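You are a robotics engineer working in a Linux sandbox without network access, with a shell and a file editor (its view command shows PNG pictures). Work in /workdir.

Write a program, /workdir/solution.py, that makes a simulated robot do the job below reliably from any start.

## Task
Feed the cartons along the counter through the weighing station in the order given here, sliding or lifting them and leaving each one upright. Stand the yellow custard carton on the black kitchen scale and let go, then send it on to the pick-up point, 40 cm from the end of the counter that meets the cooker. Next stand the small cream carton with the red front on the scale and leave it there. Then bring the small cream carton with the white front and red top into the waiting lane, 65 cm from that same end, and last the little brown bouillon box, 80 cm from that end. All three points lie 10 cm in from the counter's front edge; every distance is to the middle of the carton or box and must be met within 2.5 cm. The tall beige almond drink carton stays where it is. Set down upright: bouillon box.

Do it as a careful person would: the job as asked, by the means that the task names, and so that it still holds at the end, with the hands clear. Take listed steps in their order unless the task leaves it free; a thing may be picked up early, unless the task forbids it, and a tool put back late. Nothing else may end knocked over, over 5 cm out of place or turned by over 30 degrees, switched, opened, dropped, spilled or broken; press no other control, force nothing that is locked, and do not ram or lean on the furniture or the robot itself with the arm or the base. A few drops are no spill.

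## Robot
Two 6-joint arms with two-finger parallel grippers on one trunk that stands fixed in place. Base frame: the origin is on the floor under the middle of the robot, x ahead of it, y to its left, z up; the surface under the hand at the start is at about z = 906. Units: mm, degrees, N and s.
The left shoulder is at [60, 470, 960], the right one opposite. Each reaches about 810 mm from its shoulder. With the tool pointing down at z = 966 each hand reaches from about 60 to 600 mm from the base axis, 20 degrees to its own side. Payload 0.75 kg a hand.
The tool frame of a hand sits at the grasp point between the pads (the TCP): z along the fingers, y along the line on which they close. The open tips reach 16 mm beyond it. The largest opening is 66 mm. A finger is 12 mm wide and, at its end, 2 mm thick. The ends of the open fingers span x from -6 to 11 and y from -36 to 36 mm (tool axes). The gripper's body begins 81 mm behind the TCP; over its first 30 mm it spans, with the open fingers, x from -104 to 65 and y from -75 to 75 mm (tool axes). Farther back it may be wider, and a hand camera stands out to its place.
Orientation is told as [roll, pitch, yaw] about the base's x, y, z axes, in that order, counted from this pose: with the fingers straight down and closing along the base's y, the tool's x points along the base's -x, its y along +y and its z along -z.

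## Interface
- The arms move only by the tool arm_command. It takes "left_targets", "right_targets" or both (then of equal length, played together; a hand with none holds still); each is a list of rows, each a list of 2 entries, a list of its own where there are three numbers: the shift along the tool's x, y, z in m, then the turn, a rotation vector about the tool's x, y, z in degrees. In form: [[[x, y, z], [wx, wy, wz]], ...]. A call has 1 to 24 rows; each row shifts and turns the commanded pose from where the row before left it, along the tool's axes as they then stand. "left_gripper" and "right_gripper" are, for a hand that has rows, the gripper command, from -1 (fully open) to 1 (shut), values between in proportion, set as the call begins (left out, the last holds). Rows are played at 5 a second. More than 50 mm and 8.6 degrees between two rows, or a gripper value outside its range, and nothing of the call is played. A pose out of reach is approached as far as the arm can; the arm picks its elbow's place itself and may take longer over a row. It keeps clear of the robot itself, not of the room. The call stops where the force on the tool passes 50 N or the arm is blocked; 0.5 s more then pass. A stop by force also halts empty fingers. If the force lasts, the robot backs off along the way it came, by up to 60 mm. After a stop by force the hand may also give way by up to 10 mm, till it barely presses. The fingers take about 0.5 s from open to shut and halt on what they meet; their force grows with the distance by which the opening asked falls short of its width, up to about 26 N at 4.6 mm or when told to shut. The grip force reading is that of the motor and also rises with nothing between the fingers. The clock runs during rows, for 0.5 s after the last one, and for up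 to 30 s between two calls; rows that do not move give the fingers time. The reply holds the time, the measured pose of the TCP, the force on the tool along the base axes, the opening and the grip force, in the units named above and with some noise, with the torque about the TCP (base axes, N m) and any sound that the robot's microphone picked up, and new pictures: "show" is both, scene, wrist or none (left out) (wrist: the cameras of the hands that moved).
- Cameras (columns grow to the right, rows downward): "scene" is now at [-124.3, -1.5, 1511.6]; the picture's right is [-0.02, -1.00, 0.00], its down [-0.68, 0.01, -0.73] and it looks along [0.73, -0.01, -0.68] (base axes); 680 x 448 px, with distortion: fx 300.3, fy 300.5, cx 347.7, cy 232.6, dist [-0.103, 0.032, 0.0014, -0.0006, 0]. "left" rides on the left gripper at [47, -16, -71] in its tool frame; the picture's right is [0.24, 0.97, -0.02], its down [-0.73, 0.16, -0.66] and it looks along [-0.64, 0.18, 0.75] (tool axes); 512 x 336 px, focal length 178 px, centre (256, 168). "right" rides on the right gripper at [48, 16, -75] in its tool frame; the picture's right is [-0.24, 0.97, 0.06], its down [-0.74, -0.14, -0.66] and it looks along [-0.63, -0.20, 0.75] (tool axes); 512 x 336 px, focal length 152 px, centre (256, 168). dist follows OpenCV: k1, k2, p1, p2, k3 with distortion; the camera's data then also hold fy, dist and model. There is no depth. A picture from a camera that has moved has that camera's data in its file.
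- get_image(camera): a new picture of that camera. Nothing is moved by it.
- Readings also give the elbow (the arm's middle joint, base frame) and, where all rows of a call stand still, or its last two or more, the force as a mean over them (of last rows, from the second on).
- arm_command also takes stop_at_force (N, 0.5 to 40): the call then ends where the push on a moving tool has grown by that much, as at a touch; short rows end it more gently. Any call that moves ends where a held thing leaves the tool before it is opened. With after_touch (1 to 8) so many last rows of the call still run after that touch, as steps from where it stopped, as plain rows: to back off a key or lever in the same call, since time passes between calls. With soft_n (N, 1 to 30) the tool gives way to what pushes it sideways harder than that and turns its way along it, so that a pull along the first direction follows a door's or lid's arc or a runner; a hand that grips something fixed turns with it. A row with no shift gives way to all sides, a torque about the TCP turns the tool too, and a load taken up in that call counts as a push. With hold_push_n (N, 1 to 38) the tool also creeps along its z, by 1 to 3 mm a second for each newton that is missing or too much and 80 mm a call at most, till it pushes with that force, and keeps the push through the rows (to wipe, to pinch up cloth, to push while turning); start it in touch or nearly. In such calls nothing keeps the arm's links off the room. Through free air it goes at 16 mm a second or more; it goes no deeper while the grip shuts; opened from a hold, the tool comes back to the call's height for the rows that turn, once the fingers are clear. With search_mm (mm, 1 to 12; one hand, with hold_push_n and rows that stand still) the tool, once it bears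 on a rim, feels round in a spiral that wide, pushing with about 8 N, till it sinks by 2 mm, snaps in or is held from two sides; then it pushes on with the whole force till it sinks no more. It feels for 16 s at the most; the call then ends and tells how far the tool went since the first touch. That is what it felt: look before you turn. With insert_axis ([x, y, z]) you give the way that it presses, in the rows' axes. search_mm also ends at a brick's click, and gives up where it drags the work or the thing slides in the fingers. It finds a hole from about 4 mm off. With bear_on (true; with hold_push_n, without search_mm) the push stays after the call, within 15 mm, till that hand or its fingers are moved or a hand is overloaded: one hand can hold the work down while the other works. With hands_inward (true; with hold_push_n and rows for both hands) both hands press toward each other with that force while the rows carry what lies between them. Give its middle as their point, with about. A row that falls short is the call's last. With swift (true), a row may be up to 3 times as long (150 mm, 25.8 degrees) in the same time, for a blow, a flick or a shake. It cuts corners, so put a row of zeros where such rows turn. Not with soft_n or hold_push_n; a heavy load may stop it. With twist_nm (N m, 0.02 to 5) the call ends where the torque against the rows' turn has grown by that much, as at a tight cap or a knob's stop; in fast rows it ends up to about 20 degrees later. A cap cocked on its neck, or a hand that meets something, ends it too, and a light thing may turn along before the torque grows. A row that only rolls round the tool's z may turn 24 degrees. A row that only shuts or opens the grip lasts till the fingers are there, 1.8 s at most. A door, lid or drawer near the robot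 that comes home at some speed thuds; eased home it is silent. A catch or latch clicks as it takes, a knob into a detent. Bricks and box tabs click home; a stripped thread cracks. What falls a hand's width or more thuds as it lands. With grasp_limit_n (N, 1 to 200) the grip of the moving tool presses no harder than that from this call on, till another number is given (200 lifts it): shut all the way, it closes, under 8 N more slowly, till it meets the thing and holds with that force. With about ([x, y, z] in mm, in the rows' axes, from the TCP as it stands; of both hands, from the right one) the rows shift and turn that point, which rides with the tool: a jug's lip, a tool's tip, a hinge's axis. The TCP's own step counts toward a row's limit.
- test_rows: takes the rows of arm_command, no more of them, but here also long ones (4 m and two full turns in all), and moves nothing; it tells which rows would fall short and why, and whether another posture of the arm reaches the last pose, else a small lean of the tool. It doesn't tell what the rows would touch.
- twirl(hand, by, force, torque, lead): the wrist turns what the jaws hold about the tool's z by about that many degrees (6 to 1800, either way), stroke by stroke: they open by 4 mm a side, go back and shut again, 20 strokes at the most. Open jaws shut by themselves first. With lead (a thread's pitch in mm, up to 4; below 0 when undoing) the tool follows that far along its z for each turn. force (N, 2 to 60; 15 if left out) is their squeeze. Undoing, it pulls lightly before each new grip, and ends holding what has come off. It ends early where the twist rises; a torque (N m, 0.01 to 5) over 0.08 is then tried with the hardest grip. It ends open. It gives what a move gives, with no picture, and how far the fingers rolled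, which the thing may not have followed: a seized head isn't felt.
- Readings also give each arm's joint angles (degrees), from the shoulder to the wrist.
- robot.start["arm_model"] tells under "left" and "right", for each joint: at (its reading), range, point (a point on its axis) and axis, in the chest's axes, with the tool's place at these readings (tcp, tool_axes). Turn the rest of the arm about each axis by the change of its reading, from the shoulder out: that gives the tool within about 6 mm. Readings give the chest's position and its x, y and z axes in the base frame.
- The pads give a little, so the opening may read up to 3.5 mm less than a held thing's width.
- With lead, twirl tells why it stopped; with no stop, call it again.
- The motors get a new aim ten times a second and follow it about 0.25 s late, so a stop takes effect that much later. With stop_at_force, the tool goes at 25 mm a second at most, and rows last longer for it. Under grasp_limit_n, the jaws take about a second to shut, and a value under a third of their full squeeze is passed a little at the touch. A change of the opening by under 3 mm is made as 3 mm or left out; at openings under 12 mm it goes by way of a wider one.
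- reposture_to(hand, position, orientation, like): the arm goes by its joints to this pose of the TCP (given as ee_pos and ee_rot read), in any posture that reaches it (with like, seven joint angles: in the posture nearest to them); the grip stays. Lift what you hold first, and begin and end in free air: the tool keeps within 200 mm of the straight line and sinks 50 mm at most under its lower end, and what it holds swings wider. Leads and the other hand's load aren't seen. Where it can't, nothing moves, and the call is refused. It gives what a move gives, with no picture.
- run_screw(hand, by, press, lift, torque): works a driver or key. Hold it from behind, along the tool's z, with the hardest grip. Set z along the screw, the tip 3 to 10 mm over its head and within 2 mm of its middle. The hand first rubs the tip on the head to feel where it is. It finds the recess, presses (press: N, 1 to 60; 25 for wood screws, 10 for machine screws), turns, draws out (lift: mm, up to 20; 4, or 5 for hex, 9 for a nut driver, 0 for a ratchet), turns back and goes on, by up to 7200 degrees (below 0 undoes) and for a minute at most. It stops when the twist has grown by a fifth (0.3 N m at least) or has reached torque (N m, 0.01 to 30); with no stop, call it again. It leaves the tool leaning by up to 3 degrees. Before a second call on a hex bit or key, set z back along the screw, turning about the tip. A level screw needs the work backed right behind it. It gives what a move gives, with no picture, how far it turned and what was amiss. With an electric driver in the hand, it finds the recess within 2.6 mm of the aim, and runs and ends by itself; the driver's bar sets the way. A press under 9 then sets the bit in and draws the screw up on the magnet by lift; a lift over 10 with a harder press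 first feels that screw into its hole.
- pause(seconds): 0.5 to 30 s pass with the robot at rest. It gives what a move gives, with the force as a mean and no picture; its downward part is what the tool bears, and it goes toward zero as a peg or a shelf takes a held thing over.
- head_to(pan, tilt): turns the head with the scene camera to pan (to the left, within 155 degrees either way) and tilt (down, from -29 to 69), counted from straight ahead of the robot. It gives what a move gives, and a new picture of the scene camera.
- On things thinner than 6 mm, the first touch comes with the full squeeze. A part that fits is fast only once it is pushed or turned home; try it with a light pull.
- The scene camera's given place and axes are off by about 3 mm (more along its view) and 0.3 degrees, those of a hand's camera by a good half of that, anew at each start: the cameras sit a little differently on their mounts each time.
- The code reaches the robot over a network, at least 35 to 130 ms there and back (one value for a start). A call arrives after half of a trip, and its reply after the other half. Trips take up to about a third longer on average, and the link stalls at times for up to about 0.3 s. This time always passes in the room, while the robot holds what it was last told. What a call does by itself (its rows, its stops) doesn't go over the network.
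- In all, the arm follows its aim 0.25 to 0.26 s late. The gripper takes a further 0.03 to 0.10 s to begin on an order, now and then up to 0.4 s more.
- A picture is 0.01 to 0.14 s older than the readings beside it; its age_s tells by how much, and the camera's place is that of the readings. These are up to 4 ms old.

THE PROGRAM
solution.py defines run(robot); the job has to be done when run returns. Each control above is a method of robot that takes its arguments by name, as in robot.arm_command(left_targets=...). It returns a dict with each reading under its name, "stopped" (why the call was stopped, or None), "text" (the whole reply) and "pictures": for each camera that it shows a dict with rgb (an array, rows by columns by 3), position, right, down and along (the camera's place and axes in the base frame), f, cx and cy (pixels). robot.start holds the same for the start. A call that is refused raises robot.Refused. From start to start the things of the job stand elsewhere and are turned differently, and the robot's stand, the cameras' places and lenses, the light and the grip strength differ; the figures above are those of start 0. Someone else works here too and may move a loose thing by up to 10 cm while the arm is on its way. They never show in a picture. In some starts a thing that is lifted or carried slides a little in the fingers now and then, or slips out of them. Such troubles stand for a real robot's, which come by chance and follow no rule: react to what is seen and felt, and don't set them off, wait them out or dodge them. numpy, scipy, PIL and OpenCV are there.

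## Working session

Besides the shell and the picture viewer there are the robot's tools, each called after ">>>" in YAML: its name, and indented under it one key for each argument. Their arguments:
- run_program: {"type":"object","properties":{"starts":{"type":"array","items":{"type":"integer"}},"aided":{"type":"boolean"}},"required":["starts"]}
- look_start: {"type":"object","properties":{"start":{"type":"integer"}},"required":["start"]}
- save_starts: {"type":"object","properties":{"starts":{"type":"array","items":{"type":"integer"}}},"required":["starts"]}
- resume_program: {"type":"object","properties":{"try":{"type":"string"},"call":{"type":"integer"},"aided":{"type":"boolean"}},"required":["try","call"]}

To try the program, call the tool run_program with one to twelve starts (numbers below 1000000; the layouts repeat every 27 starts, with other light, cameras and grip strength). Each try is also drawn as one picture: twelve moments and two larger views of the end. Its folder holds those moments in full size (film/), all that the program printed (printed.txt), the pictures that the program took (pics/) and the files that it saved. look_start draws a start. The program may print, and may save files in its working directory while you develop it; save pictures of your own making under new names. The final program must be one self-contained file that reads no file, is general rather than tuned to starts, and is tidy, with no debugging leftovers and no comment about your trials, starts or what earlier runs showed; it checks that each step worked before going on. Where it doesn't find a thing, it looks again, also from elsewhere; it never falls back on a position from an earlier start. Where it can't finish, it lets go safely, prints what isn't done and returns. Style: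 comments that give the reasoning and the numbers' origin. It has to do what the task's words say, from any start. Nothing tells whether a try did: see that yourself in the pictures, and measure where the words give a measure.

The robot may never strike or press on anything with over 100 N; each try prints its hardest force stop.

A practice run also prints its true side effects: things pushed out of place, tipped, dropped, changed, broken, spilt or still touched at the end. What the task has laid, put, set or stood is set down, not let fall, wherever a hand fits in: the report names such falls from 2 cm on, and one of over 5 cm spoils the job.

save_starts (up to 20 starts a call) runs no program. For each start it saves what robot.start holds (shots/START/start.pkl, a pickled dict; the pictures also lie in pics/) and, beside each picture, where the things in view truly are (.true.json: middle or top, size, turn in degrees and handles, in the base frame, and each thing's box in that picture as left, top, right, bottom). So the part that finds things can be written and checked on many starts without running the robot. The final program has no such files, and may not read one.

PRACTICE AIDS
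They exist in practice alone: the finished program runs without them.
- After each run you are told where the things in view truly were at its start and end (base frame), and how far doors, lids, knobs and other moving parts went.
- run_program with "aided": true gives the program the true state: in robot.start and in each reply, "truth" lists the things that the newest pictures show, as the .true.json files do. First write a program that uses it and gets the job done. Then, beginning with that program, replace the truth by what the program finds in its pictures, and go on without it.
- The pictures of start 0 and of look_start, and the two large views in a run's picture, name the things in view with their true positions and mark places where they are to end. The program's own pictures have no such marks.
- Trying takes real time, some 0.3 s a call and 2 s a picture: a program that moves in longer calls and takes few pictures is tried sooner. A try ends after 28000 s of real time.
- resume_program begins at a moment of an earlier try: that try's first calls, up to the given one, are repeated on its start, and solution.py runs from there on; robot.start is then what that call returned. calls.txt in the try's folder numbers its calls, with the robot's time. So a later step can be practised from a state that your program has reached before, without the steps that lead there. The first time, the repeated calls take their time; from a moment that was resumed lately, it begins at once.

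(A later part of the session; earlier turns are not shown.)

```bash
cd /workdir && cat tmp/mkexp.py; sed -n 1,14p runs/020_start33/trace.txt | cut -c1-160
```

```text
import sys,pickle,base64,zlib,numpy as np
# usage: mkexp.py run call body.py ; builds an experiment for resume_program
run,call,body=sys.argv[1],int(sys.argv[2]),sys.argv[3]
L=pickle.load(open(f'/workdir/runs/{run}/log.pkl','rb'));n=-1;st={}
for name,kw,r in L:
    if name!='note': n+=1
    elif kw=='send' and n<=call: st[r['side']]=dict(aim=r['aims'][-1].tolist(),off=r['off'].tolist(),sense=r['sense'].tolist())
s={k:v for k,v in L[0][2].items() if k!='truth'}
s['pictures']={c:{k:(np.asarray(v).tolist() if k in('position','right','down','along','dist') else v) for k,v in p.items()} for c,p in s['pictures'].items()}
src=''.join(open('/workdir/src/'+p).read() for p in('a_core.py','b_calib.py','c_see.py','d_plan.py'))
src+=f'\nS0={s!r}\nST={st!r}\n'+'''
def get_arm(robot,side):
    for p in S0['pictures'].values(): p['rgb']=np.zeros((2,2,3))
    class F: start=S0
    a=Arm(F,side);a.robot=robot;a.read(robot.start);a.aim=np.array(ST[side]['aim']);a.offsets=np.array(ST[side]['off']);a.sense=np.array(ST[side]['sense'])
    np.set_printoptions(precision=1,suppress=True,linewidth=200)
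    return a
'''+open(body).read()
open('/workdir/solution.py','w').write(src)
  4 search 1 sca[482 322   0 280] cus[665 244   0 102] red[803 233   0 -12] whi[886 208   0 132] bou[923 105   0  85] ble[962 382   0   7] alm[695 488   0  72] 
 15 calib right 5 level 905.7 [ 0.7  0.1  0.  -2.2 -1.9  0.6] [-0.4  1.4  2.2 -0.1 -0.   0. ] [ 3.2 -2.8  5.1  0.4  0.2 -0.1]
 15 search 4 sca[487 326   0 277] cus[671 246   0 105] red[812 237   0 167] whi[896 210   0 129] bou[933 106   0  85] ble[978 393   0   6] alm[704 501   0  71] 
 16 PLAN custa right tilt 60 az [12. 36.] via [581 290] goal [492 333  18] lift 14.0 0s
 19   recheck sca[-3  1  1] red[ 0  0 -1] whi[ 1 -1  2] bou[ 1 -1  0]
 19   recheck cus[-2  1 -1]
 23    settle [-6.9 -1.4  2. ] -> [-1.  -0.9 -0.7] 1
 25  pick True gap 26.0 52 0.8 [-0.4 -0.3  0.3 -0.1]
 26    settle [ 4.2  2.6 -0.5]
 28    settle [-0.4 -1.3 -2.5]
 29    settle [-0.5 -1.2  2.3]
 32   recheck cus[ 0  1 -1]
 32 DELIVERED custa the scale 12.4
 32 PLAN custa right tilt 60 az [36. 73.] via [446 217] goal [400 100   0] lift 14.0 0s
```

```bash
cd /workdir && cat build.sh && wc -l src/*.py && cat src/a_core.py
```

```text
#!/bin/bash
# usage: build.sh part... ; joins the parts into solution.py
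cd /workdir/src; cat "$@" > ../solution.py; python3 -m py_compile ../solution.py
  388 src/a_core.py
   45 src/b_calib.py
  273 src/c_see.py
  183 src/d_plan.py
  393 src/e_job.py
   42 src/t1.py
   83 src/t2.py
   26 src/y_shift.py
   54 src/z_dev.py
 1487 total
import itertools
from contextlib import suppress

import cv2
import numpy as np
from scipy.optimize import least_squares, minimize
from scipy.spatial.transform import Rotation

UP = np.array([0.0, 0.0, 1.0])
FINGERS_DOWN = np.diag([-1.0, 1.0, -1.0])   # the tool's axes at roll = pitch = yaw = 0


class Trouble(Exception):
    """A step did not work; the text says why."""


class Stop(Trouble):
    """The robot ended a move early: at a force, or as a held thing left the hand."""


def turn(vector):
    """The rotation matrix of a rotation vector in radians."""
    return cv2.Rodrigues(np.asarray(vector, float))[0]


def turn_between(a, b):
    """The rotation vector, in base axes, that takes the axes a to the axes b."""
    return Rotation.from_matrix(b @ a.T).as_rotvec()


def heading(degrees):
    angle = np.radians(degrees)
    return np.stack([np.cos(angle), np.sin(angle), np.zeros_like(angle)], -1)


def bearing(vector):
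    return np.degrees(np.arctan2(vector[..., 1], vector[..., 0]))


def wrap(degrees):
    return (degrees + 180) % 360 - 180


def tool_axes(pose):
    """A pose is [x, y, z, azimuth, tilt]: the fingers close level, and point along the azimuth,
    raised by the tilt from straight down. The hand's camera is then on the near, lower side."""
    ahead, tilt = heading(pose[..., 3]), np.radians(pose[..., 4:])
    return np.stack([-np.cos(tilt) * ahead - np.sin(tilt) * UP, heading(pose[..., 3] + 90),
                     np.sin(tilt) * ahead - np.cos(tilt) * UP], -1)


# ---------------------------------------------------------------- cameras

class Camera:
    """A picture and the place from which it was taken; the columns of axes are right, down, along."""

    def __init__(self, picture, position=None, axes=None):
        self.picture = picture
        self.position = np.array(picture["position"], float) if position is None else position
        if axes is None:
            axes = Rotation.from_matrix(np.array([picture[k] for k in ("right", "down", "along")]).T).as_matrix()
        self.axes = axes
        self.focal = np.array([picture["f"], picture.get("fy", picture["f"])])
        self.middle = np.array([picture["cx"], picture["cy"]])
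        self.lens = np.array(picture.get("dist", np.zeros(5)), float)
        self.size = picture["rgb"].shape[1::-1]

    def nudged(self, error):
        """The same camera, shifted (mm) and turned (degrees) along its own axes."""
        return Camera(self.picture, self.position + self.axes @ error[:3], self.axes @ turn(np.radians(error[3:])))

    def project(self, points):
        """Pixels of points; those behind the camera land far outside the picture."""
        local = (points - self.position) @ self.axes
        flat = np.clip(local[..., :2] / np.maximum(local[..., 2:], 1e-3), -50, 50)
        if self.lens.any():
            k1, k2, p1, p2, k3 = self.lens
            x, y = flat[..., 0], flat[..., 1]
            r2 = np.minimum(x * x + y * y, 3.0)   # the lens polynomial only holds inside the picture
            gain = 1 + r2 * (k1 + r2 * (k2 + r2 * k3))
            flat = np.stack([x * gain + 2 * p1 * x * y + p2 * (r2 + 2 * x * x),
                             y * gain + 2 * p2 * x * y + p1 * (r2 + 2 * y * y)], -1)
        return np.where(local[..., 2:] > 1, flat * self.focal + self.middle, -1e4)

    def onto_level(self, pixels, z):
        """Where the pixels' rays meet the level plane at height z."""
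        flat = (np.asarray(pixels, float) - self.middle) / self.focal
        if self.lens.any():
            flat = cv2.undistortPointsIter(flat.reshape(-1, 1, 2), np.eye(3), self.lens, None, None,
                                           (cv2.TERM_CRITERIA_COUNT, 12, 0)).reshape(flat.shape)
        rays = np.concatenate([flat, np.ones_like(flat[..., :1])], -1) @ self.axes.T
        return self.position + rays * (z - self.position[2]) / rays[..., 2:]

    def sample(self, image, points):
        """An image of this camera, read at a 2-D array of points; zero outside the picture."""
        pixels = self.project(points).astype(np.float32)
        return cv2.remap(image, pixels[..., 0], pixels[..., 1], cv2.INTER_LINEAR)


# ---------------------------------------------------------------- arms

def block(xs, ys, zs):
    return np.array([[x, y, z] for x in xs for y in ys for z in zs], float)


class Arm:
    """One arm. Its true joint angles are the readings plus offsets, which the cameras find."""

    JOINTS = [0, 1, 3, 4, 5, 6]   # the model's third entry is a joint that this arm doesn't have

    def __init__(self, robot, side):
        self.robot, self.side = robot, side
        self.outward = 1 if side == "left" else -1   # the sense of a swing away from the other arm
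        model = robot.start["arm_model"][side]
        chest = np.array(robot.start["chest position"])
        self.at = np.array(model["at"])[self.JOINTS]
        self.points = np.array(model["point"])[self.JOINTS] + chest
        self.hinges = np.array(model["axis"])[self.JOINTS]
        self.hinges /= np.linalg.norm(self.hinges, axis=1, keepdims=True)
        self.tcp = np.array(model["tcp"]) + chest
        self.axes = Rotation.from_matrix(np.array(model["tool_axes"]).T).as_matrix()
        self.shoulder = self.points[1]
        self.upper, self.fore, self.hand = (np.linalg.norm(a - b) for a, b in (
            (self.points[1], self.points[2]), (self.points[2], self.points[4]), (self.points[4], self.tcp)))
        self.offsets = np.zeros(6)
        self.mount_error = np.zeros(6)
        self.load = 0.0              # the weight in the hand, N
        self.sense = np.zeros(6)     # which way each joint moved last
        self.read(robot.start)
        self.aim = self.q.copy()
        self.sag = -self.lead(self.q)   # how far the joints hang behind their aims, beyond what `lead` expects
        tcp, axes = self.forward(self.q)[:2]
        camera = Camera(robot.start["pictures"][side])
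        self.mount = axes.T @ (camera.position - tcp), axes.T @ camera.axes

    def forward(self, q):
        """The TCP, the tool's axes, and each joint's place and axis at the joint angles q."""
        rotation, shift = np.eye(3), np.zeros(3)
        places, hinges = np.empty((6, 3)), np.empty((6, 3))
        for j, angle in enumerate(np.radians(q - self.at)):
            places[j], hinges[j] = rotation @ self.points[j] + shift, rotation @ self.hinges[j]
            rotation = rotation @ turn(self.hinges[j] * angle)
            shift = places[j] - rotation @ self.points[j]
        return rotation @ self.tcp + shift, rotation @ self.axes, places, hinges

    def inverse(self, tcp, axes, q):
        """The joint angles near q that give this pose (damped Newton steps)."""
        for _ in range(20):
            now, now_axes, places, hinges = self.forward(q)
            miss = np.r_[tcp - now, self.hand * turn_between(now_axes, axes)]
            if np.abs(miss).max() < 0.03:
                break
            jacobian = np.hstack([np.cross(hinges, now - places), self.hand * hinges]).T
            q = q + np.degrees(np.linalg.solve(jacobian.T @ jacobian + 50 * np.eye(6), jacobian.T @ miss))
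        return q

    def read(self, reply):
        # The tool's pose is told more finely than the joint angles, so the angles are taken from it.
        axes = Rotation.from_euler("xyz", reply[self.side + "_ee_rot"], degrees=True).as_matrix() @ FINGERS_DOWN
        self.q = self.inverse(np.array(reply[self.side + "_ee_pos"]), axes,
                              np.array(reply[self.side + "_joint angles"])[self.JOINTS])
        self.gap = reply[self.side + "_finger_gap"]

    def pose(self):
        tcp, axes = self.forward(self.q + self.offsets)[:2]
        azimuth = bearing(axes[:, 1]) - 90
        return np.r_[tcp, wrap(azimuth), np.degrees(np.arctan2(axes[:, 2] @ heading(azimuth), -axes[2, 2]))]

    def camera(self, picture, q):
        tcp, axes = self.forward(q + self.offsets)[:2]
        return Camera(picture, tcp + axes @ self.mount[0], axes @ self.mount[1]).nudged(self.mount_error)

    def reach(self, point):
        return np.linalg.norm((point[:3] - self.shoulder)[:2])

    def nearer(self, point, by):
        """The point, moved level towards the shoulder."""
        return np.r_[point[:3] - by * heading(bearing(point[:3] - self.shoulder)), point[3:]]

    def strain(self, poses):
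        """How awkward each pose is for the arm, elbow up: 0 is easy, infinite is out of the question."""
        hand = tool_axes(poses)[..., 2]
        out = poses[..., :3] - self.hand * hand - self.shoulder   # from the shoulder to the wrist
        span, level = np.linalg.norm(out, axis=-1), np.linalg.norm(out[..., :2], axis=-1)
        slope = np.arctan2(out[..., 2], level) - np.arccos(
            np.clip((self.fore ** 2 + span ** 2 - self.upper ** 2) / (2 * self.fore * span), -1, 1))
        outward = (hand * heading(bearing(out))).sum(-1)
        bend = np.degrees(np.arccos(np.clip(outward * np.cos(slope) + hand[..., 2] * np.sin(slope), -1, 1)))
        downward = outward * np.sin(slope) - hand[..., 2] * np.cos(slope)
        twist = np.abs(wrap(poses[..., 3] - bearing(out)))
        slack = self.upper + self.fore - span
        # The wrist keeps off its singularity at 0 degrees and its limit at 126, and is never bent far upward.
        # Near full stretch the joints' friction reads as a large force on the tool and stops the arm.
        fine = (slack > 14) & (span > 200) & (level > 110) & (bend > 13) & (bend < 120) & (twist < 150)
        cost = (np.maximum(75 - slack, 0) / 20) ** 2 + (np.maximum(26 - bend, 0) / 14) ** 2 + (twist / 110) ** 2
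        return np.where(fine & (downward > -0.3 * np.sin(np.radians(bend))), cost, np.inf)

    def lead(self, q):
        """How far each aim has to be ahead of its joint, in degrees. The soft joints hang down under the arm and
        its load, by their lever in m, and stick by a friction that grows with both."""
        tcp, _, places, hinges = self.forward(q)
        lever = np.cross(tcp - places, hinges)[:, 2] / 1000
        hang = lever * (np.array([0, 2.4, 0, 0, 0, 0]) + self.load * np.array([0, 0.2, 0.08, 0.5, 0.5, 0]))
        friction = np.array([0.1, 0.35, 0.32, 0.15, 0.22, 0.15]) + np.abs(lever) * (
            np.array([0, 1.0, 0, 0, 0, 0]) + self.load * np.array([0, 0.025, 0.08, 0, 0, 0]))
        return self.sense * friction - hang

    def send(self, aims, **options):
        """Plays joint aims as rows, and learns from the readings how far the joints hang behind."""
        tcp, axes = self.forward(self.aim)[:2]
        rows = []
        for aim in aims:
            next_tcp, next_axes = self.forward(aim)[:2]
            rows.append([(axes.T @ (next_tcp - tcp) / 1000).tolist(),
                         np.degrees(axes.T @ turn_between(axes, next_axes)).tolist()])
            tcp, axes = next_tcp, next_axes
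        reply = self.robot.arm_command(**{self.side + "_targets": rows}, **options)
        self.read(reply)
        if reply["stopped"] or "out of reach" in reply["text"]:
            self.aim = self.q.copy()   # either sets the commanded pose to the one that was reached
            raise Stop(reply["stopped"] or "a pose was out of reach")
        self.aim = aims[-1]
        self.sag = np.clip(self.aim - self.q - self.lead(self.q), -2.5, 2.5)
        return reply

    def follow(self, poses, rows=20):
        """Moves through the true poses, one a row, and reads the arm anew after so many rows at the most."""
        for part in np.array_split(poses, 1 + (len(poses) - 1) // rows):
            q, aims = self.q + self.offsets, [self.aim]
            for pose in part:
                step = self.inverse(pose[:3], tool_axes(pose), q) - q
                q = q + step
                self.sense = np.clip(self.sense + step / 0.15, -1, 1)
                aims += self.steps(aims[-1], q - self.offsets + self.sag + self.lead(q))
            for k in range(1, len(aims), 23):   # a call has 24 rows; the last lets the arm catch up
                self.send(aims[k:k + 23] + aims[k:k + 23][-1:])

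    def steps(self, a, b):
        """The aims that lead from a to b within the limits of a row, 50 mm and 8.6 degrees."""
        for count in itertools.count(1):
            aims = np.linspace(a, b, count + 1)
            poses = [self.forward(aim) for aim in aims]
            if all(np.linalg.norm(p[0] - n[0]) < 49 and np.linalg.norm(turn_between(p[1], n[1])) < np.radians(8.4)
                   for p, n in zip(poses, poses[1:])):
                return list(aims[1:])

    def line(self, goal, step=15.0):
        """Goes straight to a pose, with `step` mm a row at the most, starting and ending gently."""
        start = self.pose()
        change = np.r_[goal[:3] - start[:3], wrap(goal[3] - start[3]), goal[4] - start[4]]
        count = int(1.5 * max(np.linalg.norm(change[:3]), 5 * np.abs(change[3:]).max()) / step) + 1
        share = np.arange(1, count + 1) / count
        self.follow(start + np.outer(share ** 2 * (3 - 2 * share), change))

    def eased(self, pose):
        """With a load, the pose is moved up to 5 mm in or out so that the shoulder need not turn: it sticks most."""
        if not self.load:
            return pose
        q = self.q + self.offsets
        turns = [self.inverse(self.nearer(pose, by)[:3], tool_axes(pose), q)[1] - q[1] for by in (5, -5)]
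        return self.nearer(pose, np.interp(0, turns, (5, -5)))

    def settle(self, goal, beside, height, tries=4):
        """Corrects what friction leaves, until the hand is within so many mm of the goal; tells whether it is."""
        for left in range(tries, -1, -1):
            miss = (self.pose() - self.eased(goal))[:3]
            there = np.hypot(*miss[:2]) <= beside and abs(miss[2]) <= height
            if there or not left:
                return there
            self.follow([self.eased(goal)])

    def arc(self, start, goal):
        """Poses from start to goal that swing the wrist round the shoulder instead of across it."""
        ends = []
        for pose in (start, goal):
            out = pose[:3] - self.hand * tool_axes(pose)[:, 2] - self.shoulder
            ends.append(np.array([np.hypot(*out[:2]), bearing(out), pose[2], wrap(pose[3] - bearing(out)), pose[4]]))
        change = np.abs(ends[1] - ends[0])
        length = max(change[0], change[2]) + np.radians(change[1]) * (max(ends[0][0], ends[1][0]) + 100)
        count = int(max(length / 40, (change[1] + change[3]) / 7, change[4] / 6)) + 1
        return np.array([self.polar(*step) for step in np.linspace(*ends, count + 1)[1:]])

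    def polar(self, radius, swing, z, twist=0.0, tilt=0.0):
        """The pose with the wrist at that radius and bearing from the shoulder, and the TCP at that height."""
        tcp = self.shoulder + radius * heading(swing) + self.hand * np.sin(np.radians(tilt)) * heading(swing + twist)
        return np.array([tcp[0], tcp[1], z, swing + twist, tilt])

    def grip(self, value, force=200):
        """Opens or shuts the fingers on the spot; the ground bears whatever stands between them."""
        self.load = 0.0
        aims = self.steps(self.aim, self.q + self.sag + self.lead(self.q))
        self.send(aims + aims[-1:] * 6, **{self.side + "_gripper": value}, grasp_limit_n=force)

    def holds(self):
        """Whether the opening is that of a cap (27 mm) or the box (24 mm); the pads give by up to 3.5 mm."""
        return 19 < self.gap < 30

    def solids(self):
        """Convex pieces that enclose the arm, for masking it out of pictures."""
        tcp, axes, places, _ = self.forward(self.q + self.offsets)
        cube = block(*[(-1, 1)] * 3)
        links = [np.vstack([a + cube * radius, b + cube * radius]) for a, b, radius in (
            (places[0], places[1], 60), (places[1], places[2], 55), (places[2], places[4], 38),
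            (places[4], places[5], 32))]
        return links + [tcp + piece @ axes.T for piece in self.gripper()]

    def gripper(self):
        """Fingers, rail and the two camera brackets as convex pieces in the tool's frame."""
        half = self.gap / 2
        fingers = [np.vstack([block((-7, 8), (s * half, s * (half + 3)), (17,)),
                              block((-27, 30), (s * half, s * (half + 26)), (-42, -81))]) for s in (-1, 1)]
        return fingers + [block((-32, 32), (-78, 78), (-75, -112)), block((-106, 0), (-25, 25), (-75, -135)),
                          self.mount[0] + block(*[(-12, 12)] * 3)]


def outline(camera, solids):
    """A mask of the pixels that the convex solids cover; parts behind the camera are cut off."""
    mask = np.zeros(camera.size[::-1], np.uint8)
    for solid in solids:
        pairs = solid[:, None, None] + (solid[None] - solid[:, None])[:, :, None] * np.linspace(0, 1, 8)[:, None]
        points = pairs.reshape(-1, 3)
        points = points[(points - camera.position) @ camera.axes[:, 2] > 3]
        if len(points):
            cv2.fillConvexPoly(mask, cv2.convexHull(camera.project(points).round().astype(np.int32)), 1)
    return mask


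# ---------------------------------------------------------------- the granite as a calibration target

GRAIN = 2.0    # mm a cell of the counter's top view, about one pixel of the scene camera
PATCH = 10     # half the side of a compared patch, in cells


def top_view(camera, image, corner, shape, z):
    """An image laid onto the level z, cell [i, j] at corner + GRAIN * (i, j)."""
    i, j = (np.mgrid[:2 * shape[0], :2 * shape[1]] - 0.5) * GRAIN / 2
    fine = camera.sample(image, np.stack([corner[0] + i, corner[1] + j, np.full(i.shape, z)], -1))
    return cv2.resize(fine, shape[::-1], interpolation=cv2.INTER_AREA)


def log_grey(camera):
    return np.log(cv2.cvtColor(camera.picture["rgb"], cv2.COLOR_RGB2GRAY).astype(np.float32) + 15)


def speckle(camera, corner, shape, z, blur):
    """The granite's pattern, free of the light on it."""
    view = top_view(camera, log_grey(camera), corner, shape, z)
    return cv2.GaussianBlur(view, (0, 0), blur) - cv2.GaussianBlur(view, (0, 0), 6)


def match_granite(scene, scene_clear, hand, hand_clear, z, reach):
    """Pixels of a scene and a hand picture that show the same spots of the counter, or None.
    Patches are sought up to `reach` cells away, then nearer, each time from a better camera."""
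    shape = (400, 400)
    corner = hand.position[:2] + 120 * heading(bearing(hand.axes[:, 2]))[:2] - GRAIN * shape[0] / 2
    wanted = speckle(scene, corner, shape, z, 0.5)
    usable = top_view(scene, scene_clear, corner, shape, z) > 0.99
    error = np.zeros(6)
    for seek in (reach, 8, 4):
        camera = hand.nudged(error)
        seen = speckle(camera, corner, shape, z, 1.2)
        clear = (top_view(camera, hand_clear, corner, shape, z) > 0.99) & usable
        clear = cv2.erode(clear.astype(np.uint8), np.ones((2 * PATCH + 1,) * 2))
        wide = PATCH + seek
        spots, pixels = [], []
        for i, j in wide + 8 * np.argwhere(clear[wide:-wide:8, wide:-wide:8]):
            spot = np.r_[corner + GRAIN * np.array([i, j]), z]
            if np.linalg.norm(spot - camera.position) > 450:   # farther off the hand's pixels are too coarse
                continue
            fit = cv2.matchTemplate(wanted[i - wide:i + wide + 1, j - wide:j + wide + 1],
                                    seen[i - PATCH:i + PATCH + 1, j - PATCH:j + PATCH + 1], cv2.TM_CCOEFF_NORMED)
            _, best, _, (b, a) = cv2.minMaxLoc(fit)
            if best > 0.55 and 0 < a < 2 * seek and 0 < b < 2 * seek:
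                peak = [k - seek + (low - high) / (2 * (low + high - 2 * best) - 1e-9) for k, low, high in (
                    (a, fit[a - 1, b], fit[a + 1, b]), (b, fit[a, b - 1], fit[a, b + 1]))]
                spots.append(spot + GRAIN * np.r_[peak, 0])
                pixels.append(camera.project(spot))
        if len(spots) < 15:
            return None
        spots, pixels = np.array(spots), np.array(pixels)
        for tolerance in (8, 3, 1):   # pixels; wrong matches lose their weight step by step
            error = least_squares(lambda e: np.r_[(hand.nudged(e).project(spots) - pixels).ravel(), e[:3] / 10],
                                  error, loss="cauchy", f_scale=tolerance).x
    good = np.flatnonzero(np.linalg.norm(hand.nudged(error).project(spots) - pixels, axis=1) < 1.0)
    if len(good) < max(40, 0.6 * len(spots)):
        return None
    good = good[np.linspace(0, len(good) - 1, 40).astype(int)]
    return scene.project(spots[good]), pixels[good]
```

```bash
cd /workdir && cat src/b_calib.py
```

```text
class Calibration:
    """Finds the counter's height, the scene camera's error and the arms' errors together, from spots of
    granite that both the scene camera and a hand's camera have seen."""

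    LEVEL = 910.0   # the counter is about this high in the base frame, give or take a centimetre
    # The errors to be expected, in mm and degrees, from the robot's description.
    SCENE_SPREAD = np.array([3, 3, 6, 0.3, 0.3, 0.3, 8])
    ARM_SPREAD = np.array([0.7, 1, 1, 3, 3, 3, 2, 2, 4, 0.2, 0.2, 0.2])

    def __init__(self):
        self.scene_error, self.level = np.zeros(6), self.LEVEL
        self.views = []

    def scene_camera(self, picture):
        return Camera(picture).nudged(self.scene_error)

    def add(self, arm, picture, scene_picture, scene_clear):
        """Takes in a hand's picture; tells whether the granite was recognised in it."""
        hand = arm.camera(picture, arm.q)
        hand_clear = 1 - outline(hand, arm.solids()[-5:-1]).astype(np.float32)
        known = sum(view[0] is arm for view in self.views) >= 2
        pairs = match_granite(self.scene_camera(scene_picture), scene_clear, hand, hand_clear, self.level,
                              10 if known else 30)
        if pairs is not None:
            self.views.append((arm, picture, arm.q.copy(), scene_picture, *pairs))
        return pairs is not None

    def fit(self, arm, with_scene):
        """Least squares over the arm's views; the scene's part is kept once things have been located by it."""
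        views = [view[1:] for view in self.views if view[0] is arm]

        def misses(x):
            arm.offsets, arm.mount_error = x[:6], x[6:12]
            if with_scene:
                self.scene_error, self.level = x[12:18], self.LEVEL + x[18]
            # The spots of one view share its errors, so each counts as if it were 2 pixels unsure.
            parts = [(arm.camera(picture, q).project(self.scene_camera(scene).onto_level(spots, self.level))
                      - pixels).ravel() / 2 for picture, q, scene, spots, pixels in views]
            return np.concatenate(parts + [x / spread])

        spread = np.r_[self.ARM_SPREAD, self.SCENE_SPREAD][:19 if with_scene else 12]
        start = np.r_[arm.offsets, arm.mount_error, self.scene_error, self.level - self.LEVEL][:len(spread)]
        return misses(least_squares(misses, start, x_scale=spread, max_nfev=8).x)
```

```bash
cd /workdir && cat src/c_see.py
```

```text
# ---------------------------------------------------------------- what the things look like

OWN, WHITE = (1, 0), (0, 1)   # a colour is told as its shares of the thing's own colour and of white


def panel(half, low, high):
    return [(-half, low), (half, low), (half, high), (-half, high)]


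class Kind:
    """A box with its print. Faces are lists of (colour, polygon), in mm across and up; opposite faces are alike."""

    def __init__(self, name, hue, size, front=(), side=(), top=(), rounds=(), period=180, weight=0.0):
        self.name, self.hue, self.period, self.weight = name, hue, period, weight
        self.capped = rounds is CAP
        self.half = np.array(size[:2]) / 2
        self.height = CAP_TOP if self.capped else size[2]
        self.corners = block((-self.half[0], self.half[0]), (-self.half[1], self.half[1]), (0, self.height))
        patches = [(UP, colour, [(a, b, size[2]) for a, b in polygon]) for colour, polygon in top]
        for colour, radius, low, high in rounds:
            ring = [radius * heading(angle) for angle in range(0, 360, 30)]
            patches += [(a + b, colour, [a + low * UP, b + low * UP, b + high * UP, a + high * UP])
                        for a, b in zip(ring, ring[1:] + ring[:1])]
            patches.append((UP, colour, [point + high * UP for point in ring]))
        for k, face in enumerate((side, front, side, front)):
            normal, across = heading(90 * k), heading(90 * k + 90)
            patches += [(normal, colour, [self.half[k % 2] * normal + a * across + b * UP for a, b in polygon])
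                        for colour, polygon in face]
        self.points = np.vstack([polygon for _, _, polygon in patches])
        self.normals = np.array([normal for normal, _, _ in patches])
        self.ends = np.cumsum([0] + [len(polygon) for _, _, polygon in patches])
        self.planes = (self.normals * self.points[self.ends[:-1]]).sum(1)
        self.colours = [(255.0 * own, 255.0 * white, 255.0) for _, (own, white), _ in patches]

    def solid(self, place):
        """A place is [x, y, z of the foot, yaw]."""
        return place[:3] + self.corners @ turn(UP * np.radians(place[3])).T

    def paint(self, place, camera, corner, zoom, shape):
        """The thing as the camera would see it in a window: own colour, white and cover, from 0 to 1."""
        axes = turn(UP * np.radians(place[3]))
        pixels = ((camera.project(place[:3] + self.points @ axes.T) - corner) * zoom * 16).round().astype(np.int32)
        canvas = np.zeros((shape[1], shape[0], 3), np.uint8)
        for k in np.flatnonzero(self.normals @ ((camera.position - place[:3]) @ axes) > self.planes):
            cv2.fillPoly(canvas, [pixels[self.ends[k]:self.ends[k + 1]]], self.colours[k], cv2.LINE_AA, 4)
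        return canvas.astype(np.float32) / 255


CAP_FOOT, CAP_TOP = 125.5, 136.5
CAP = [((0, 0.6), 16, 122.5, CAP_FOOT), (OWN, 13, CAP_FOOT, CAP_TOP)]
EAR = (OWN, [(-26, 121), (26, 121), (0, 95)])
BARCODE = ((0, 0.4), panel(16, 6, 26))
CUSTARD = Kind("custard carton", "yellow", (70, 47, 122),
               [(OWN, panel(35, 1, 122)), ((0.1, 0.9), panel(29, 91, 114)), ((0.5, 0), panel(29, 66, 77)),
                ((0, 0.5), [(-12, 16), (12, 16), (29, 34), (-29, 34)]),
                (WHITE, [(-12, 30), (12, 30), (29, 40), (22, 51), (0, 55), (-22, 51), (-29, 40)])],
               [(WHITE, panel(23, 1, 122)), (OWN, [(-23, 122), (23, 122), (0, 99)]), BARCODE],
               [(OWN, panel(36, -23.5, 23.5))], rounds=CAP, weight=6.5)
RED_CREAM = Kind("red-fronted cream carton", "red", (52, 52, 121),
                 [(OWN, panel(26, 0, 121)), ((0.5, 0.3), panel(21, 100, 107)), ((0.5, 0.3), panel(14, 73, 88)),
                  (WHITE, [(-26, 25), (-12, 30), (8, 49), (26, 57), (26, 63), (8, 59), (-26, 46)])],
                 [(OWN, panel(26, 0, 121)), (WHITE, panel(22.5, 3, 108)), EAR, BARCODE],
                 [(OWN, panel(27, -26, 26))], rounds=CAP, weight=3.2)
WHITE_CREAM = Kind("white-fronted cream carton", "red", (52, 52, 121),
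                   [(OWN, panel(26, 0, 121)), (WHITE, panel(26, 42, 119)), ((0.25, 0.65), panel(18, 69, 109))],
                   [(WHITE, panel(26, 0, 121)), EAR, BARCODE],
                   [(OWN, panel(27, -26, 26))], rounds=CAP, weight=3.2)
BOUILLON = Kind("bouillon box", "brown", (86, 22, 71),
                [(OWN, panel(43, 3, 71)), ((0.3, 0.2), panel(18, 8, 32)), ((0.6, 0), panel(12, 36, 66))],
                [(OWN, panel(11, 3, 71)), (WHITE, panel(10, 3, 65))],
                [(OWN, panel(43, -11, 11)), ((0.3, 0.4), panel(15, -5, 8))], weight=0.8)
SCALE = Kind("scale", "black", (170, 220, 18), [(OWN, panel(80, 8, 18))], [(OWN, panel(105, 8, 18))],
             [(OWN, panel(83, -107, 107)), ((0, 0.7), panel(32, -100, -70)), ((0.3, 0.1), panel(23, 83, 98))],
             period=360)
ALMOND = Kind("almond drink carton", "beige", (88, 60, 194),
              [(WHITE, panel(44, 0, 194)), ((0.9, 0.5), panel(44, 0, 88)),
               ((0.2, 0.9), [(-18, 34), (40, 34), (40, 88), (-18, 88)]),
               ((0.3, 0), [(0, 45), (22, 45), (37, 65), (22, 80), (0, 80), (-15, 65)])],
              [(WHITE, panel(30, 0, 194)), ((0.9, 0.6), [(-30, 194), (30, 194), (0, 164)]), BARCODE],
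              [((0.9, 0.6), panel(44, -30, 30))])
BLENDER = Kind("blender", "red", (180, 180, 380), period=20,
               rounds=[(OWN, 86, 12, 70), (OWN, 79, 70, 110), (OWN, 67, 110, 150), ((0, 0), 50, 150, 178)])


def ramp(values, low, high):
    return np.clip((values - low) / (high - low), 0, 1)


class Look:
    """A picture as shares of plain colours. The granite's mean colour in that camera sets the white balance."""

    def __init__(self, camera, hidden, granite):
        self.camera, self.hidden = camera, hidden
        rgb = camera.picture["rgb"].astype(np.float32)
        grey = granite.mean()
        r, g, b = cv2.split(rgb * np.float32(grey / granite))
        red, yellow = (r - np.maximum(g, b)) / (r + 20), (np.minimum(r, g) - b) / (g + 20)
        self.shares = {
            "red": ramp(red, 0.12, 0.5) * ramp((g - b) / (r + 20), 0.3, 0.15),
            "yellow": ramp(yellow, 0.05, 0.3) * ramp(red, 0.2, 0.1) * ramp(g, 0.6 * grey, grey),
            "brown": ramp(red + yellow, 0.05, 0.22) * ramp(red, 0.02, 0.08) * ramp(red, 0.45, 0.3),
            "beige": ramp(red + yellow, -0.12, 0) * ramp(red + yellow, 0.4, 0.25) * ramp(g, grey + 15, grey + 55),
            "black": ramp(cv2.dilate(cv2.GaussianBlur(rgb.max(2), (0, 0), 0.7), np.ones((3, 3))), grey, 0.6 * grey),
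            "white": ramp(rgb.min(2), grey + 15, min(grey + 100, 245))}


class Window:
    """The part of a look round a thing, at a fixed number of mm a pixel, for comparing it with paintings."""

    def __init__(self, look, kind, place, others, pixels, margin):
        self.camera, self.kind = look.camera, kind
        distance = np.linalg.norm(place[:3] + kind.height / 2 * UP - self.camera.position)
        self.grain = max(kind.height, 2 * kind.half.max()) / pixels
        self.zoom = distance / self.camera.focal[0] / self.grain
        self.spread = 2 * (pixels // 8) + 1
        spots = self.camera.project(kind.solid(place))
        self.corner = np.maximum(spots.min(0) - margin / self.zoom, 0)
        far = np.minimum(spots.max(0) + margin / self.zoom, np.array(self.camera.size) - 1)
        self.shape = tuple(((far - self.corner) * self.zoom).astype(int))
        self.usable = min(self.shape) > margin + 4 and spots.min() > -5000
        if self.usable:
            nearer = [solid for solid in others if np.linalg.norm(solid.mean(0) - self.camera.position) < distance]
            clear = self.cut(1 - (look.hidden | outline(self.camera, nearer)).astype(np.float32))
            self.clear = np.float32(clear > 0.99)[..., None]
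            self.seen = self.cut(np.dstack([look.shares[kind.hue], look.shares["white"]])) * self.clear
            self.evening = self.clear / (self.smooth(self.clear) + 1e-3)   # so that what is hidden makes no border

    def cut(self, image):
        if self.zoom < 0.8:
            image = cv2.GaussianBlur(image, (0, 0), 0.4 / self.zoom)
        matrix = np.c_[np.eye(2), -self.corner] * self.zoom
        return cv2.warpAffine(image.astype(np.float32), matrix, self.shape, flags=cv2.INTER_LINEAR)

    def paint(self, place):
        return self.kind.paint(place, self.camera, self.corner, self.zoom, self.shape)

    def smooth(self, image):
        return cv2.blur(image, (self.spread, self.spread)).reshape(image.shape)

    def compare(self, place):
        """How much of the painting's contrast the picture has, and how much there is. The contrast is the painting
        less its blurred self: it weighs the borders between colours, whatever lies behind the thing."""
        painting = self.paint(place)[..., :2] * self.clear
        contrast = (painting - self.smooth(painting) * self.evening).ravel()
        return np.array([contrast @ self.seen.ravel(), contrast @ painting.ravel()])


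def in_view(look, kind, place, others):
    """Whether the look should show a good third of the thing; the whole has a contrast of 1100 to 2000."""
    window = Window(look, kind, place, others, 100, 22)
    # No coarser than 3.5 mm a pixel, and no flatter than 30 degrees: from there on the scale's top is a mirror.
    ray = look.camera.position - place[:3]
    near = np.linalg.norm(ray) < min(3.5 * look.camera.focal[0], 2 * ray[2])
    return near and window.usable and window.compare(place)[1] > 650


def windows_on(looks, kind, place, others, pixels=100):
    windows = [Window(look, kind, place, others, pixels, 0.22 * pixels) for look in looks]
    return [window for window in windows if window.usable]


def agreement(windows, place):
    """How strongly the windows show the thing at this place, and what share of its contrast they have."""
    found, wanted = sum((window.compare(place) for window in windows), np.array([0.0, 1.0]))
    return found / np.sqrt(wanted), found / wanted


def candidates(look, kind, seeds, spacing, count):
    """Rough places of a thing: its painting at each seed, in each yaw, is slid over the picture nearby."""
    found = []
    for seed in seeds:
        pixels = 36
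        reach = int(0.7 * spacing * pixels / max(kind.height, 2 * kind.half.max()))
        window = Window(look, kind, np.r_[seed, 45], [], pixels, 7 + reach)
        if not window.usable or window.seen[..., 0].max() < 0.5:
            continue
        seen = cv2.copyMakeBorder(window.seen, *[reach] * 4, cv2.BORDER_CONSTANT)
        middle = seed + kind.height / 2 * UP
        for yaw in np.arange(0, kind.period, 20):
            painting = window.paint(np.r_[seed, yaw])[..., :2]
            contrast = painting - window.smooth(painting)
            fits = cv2.matchTemplate(seen, contrast, cv2.TM_CCORR) / np.sqrt((contrast * painting).sum() + 1)
            _, best, _, spot = cv2.minMaxLoc(fits)
            shifted = look.camera.project(middle) + (np.array(spot) - reach) / window.zoom
            there = look.camera.onto_level(shifted, middle[2])
            if np.linalg.norm(there - middle) < 1.5 * spacing:
                found.append((best, np.r_[there[:2], seed[2], yaw]))
    places = []
    for _, place in sorted(found, key=lambda entry: -entry[0]):
        if all(np.linalg.norm((place - other)[:2]) > 25 or abs(wrap(2 * (place - other)[3])) > 70 for other in places):
            places.append(place)
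    return places[:count]


def refine(looks, kind, place, others=(), free_height=False):
    """The place that fits all looks best, the strength of that fit, and the share of contrast that was found."""
    free = [0, 1, 2, 3] if free_height else [0, 1, 3]
    for pixels, step in ((50, 10.0), (100, 3.0)):
        windows = windows_on(looks, kind, place, others, pixels)
        moves = step * np.diag([1, 1, 0.5, 55 / kind.half.max()])[free]   # each shifts an edge by about the step
        simplex = np.vstack([np.zeros(len(free)), np.eye(len(free))])
        best = minimize(lambda amounts: -agreement(windows, place + amounts @ moves)[0], simplex[0],
                        method="Nelder-Mead", options=dict(initial_simplex=simplex, xatol=0.1, fatol=0.05, maxfev=120))
        place = place + best.x @ moves
    return place, *agreement(windows, place)


class Counter:
    """The counter's frame: u runs from the cooker's end along the front edge, v in from that edge."""

    SLAB = 30.0   # the worktop's thickness; its lower edge is the one that stands out against the white doors

    def __init__(self, corner, yaw):
        self.corner, self.yaw = corner, yaw

    def point(self, u, v):
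        return self.corner + np.multiply.outer(u, heading(self.yaw)) + np.multiply.outer(v, heading(self.yaw + 90))

    def measure(self, point):
        return np.array([(point[:3] - self.corner) @ heading(self.yaw + turned) for turned in (0, 90)])


def find_counter(camera, hidden, level):
    """The counter's frame from a scene picture, or None if its front edge or its end can't be made out."""
    grey = log_grey(camera)
    grain = np.abs(cv2.GaussianBlur(grey, (0, 0), 0.8) - cv2.GaussianBlur(grey, (0, 0), 2.5))
    speckled = ramp(cv2.medianBlur(grain, 5), 0.015, 0.04)
    stone = np.median(grey[(cv2.blur(speckled, (25, 25)) > 0.75) & (hidden == 0)])
    image = np.dstack([speckled, ramp(cv2.GaussianBlur(grey, (0, 0), 0.8), stone + 0.1, stone + 0.35), grey,
                       np.ones_like(grey)]) * (1 - hidden[..., None])

    def strip(frame, us, vs):
        return cv2.split(camera.sample(image, frame.point(*np.meshgrid(us, vs, indexing="ij"))))

    # The front edge, roughly: the longest straight border between smooth bright doors and speckled stone.
    below = np.r_[camera.position[:2], level - Counter.SLAB]
    vs, lines = np.arange(200, 900, 4.0), []
    for yaw in np.arange(-160, -20, 1.0):
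        stony, bright = strip(Counter(below, yaw), np.arange(-900, 900, 10.0), vs)[:2]
        doors = cv2.blur(bright * (1 - stony), (3, 1))
        votes = (doors[:, :-12] * cv2.blur(stony * (1 - 0.7 * bright), (9, 1))[:, 8:-4]).sum(0)
        lines.append((votes.max(), yaw, vs[votes.argmax() + 3]))
    votes, yaw, v = max(lines)
    if votes < 12:
        return None
    front = Counter(Counter(below, yaw).point(0, v), yaw)

    # Finely: a line through the steepest falls of brightness near it, one every 15 mm.
    us, vs = np.arange(-900, 900, 3.0), np.arange(-30, 31, 1.0)
    _, bright, shade, seen = (part.reshape(-1, 5, len(vs)).mean(1) for part in strip(front, us, vs))
    fall = np.exp(shade[:, :-6]) - np.exp(shade[:, 6:])
    good = (seen.min(1) > 0.99) & (bright[:, 10:22].mean(1) > 0.6) & (bright[:, 42:].mean(1) < 0.4)
    if good.sum() < 12:
        return None
    us, edges = us[2::5][good], vs[3 + fall.argmax(1)][good]
    line = np.zeros(2)
    for tolerance in (6, 2):
        line = least_squares(lambda x: x[0] + x[1] * us / 500 - edges, line, loss="cauchy", f_scale=tolerance).x
    front = Counter(front.point(0, line[0]) + Counter.SLAB * UP, yaw + np.degrees(line[1] / 500))

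    # The end: where the black cooker gives way to a long run of stone, no farther right than the first door.
    us = np.arange(-1100, us[0] + 60, 1.0)
    stony, _, shade, seen = strip(front, np.r_[us, us[-1] + np.arange(1, 201)], np.arange(15, 260, 3.0))
    weight = seen.sum(1) + 1e-6
    light = ramp(shade.sum(1) / weight, stone - 0.45, stone - 0.05)
    stony = light * stony.sum(1) / weight
    steps = [(light[k:k + 25].mean() - light[k - 25:k].mean() + light[k:k + 5].mean() - light[k - 5:k].mean())
             * np.sqrt(stony[k:k + 200].mean()) * (weight[k - 20:k + 20].min() > 25) for k in range(30, len(us))]
    if max(steps, default=0) < 0.8:
        return None
    return Counter(front.point(us[30 + np.argmax(steps)] - 3, 0), front.yaw)   # the rounded edge looks dark
```

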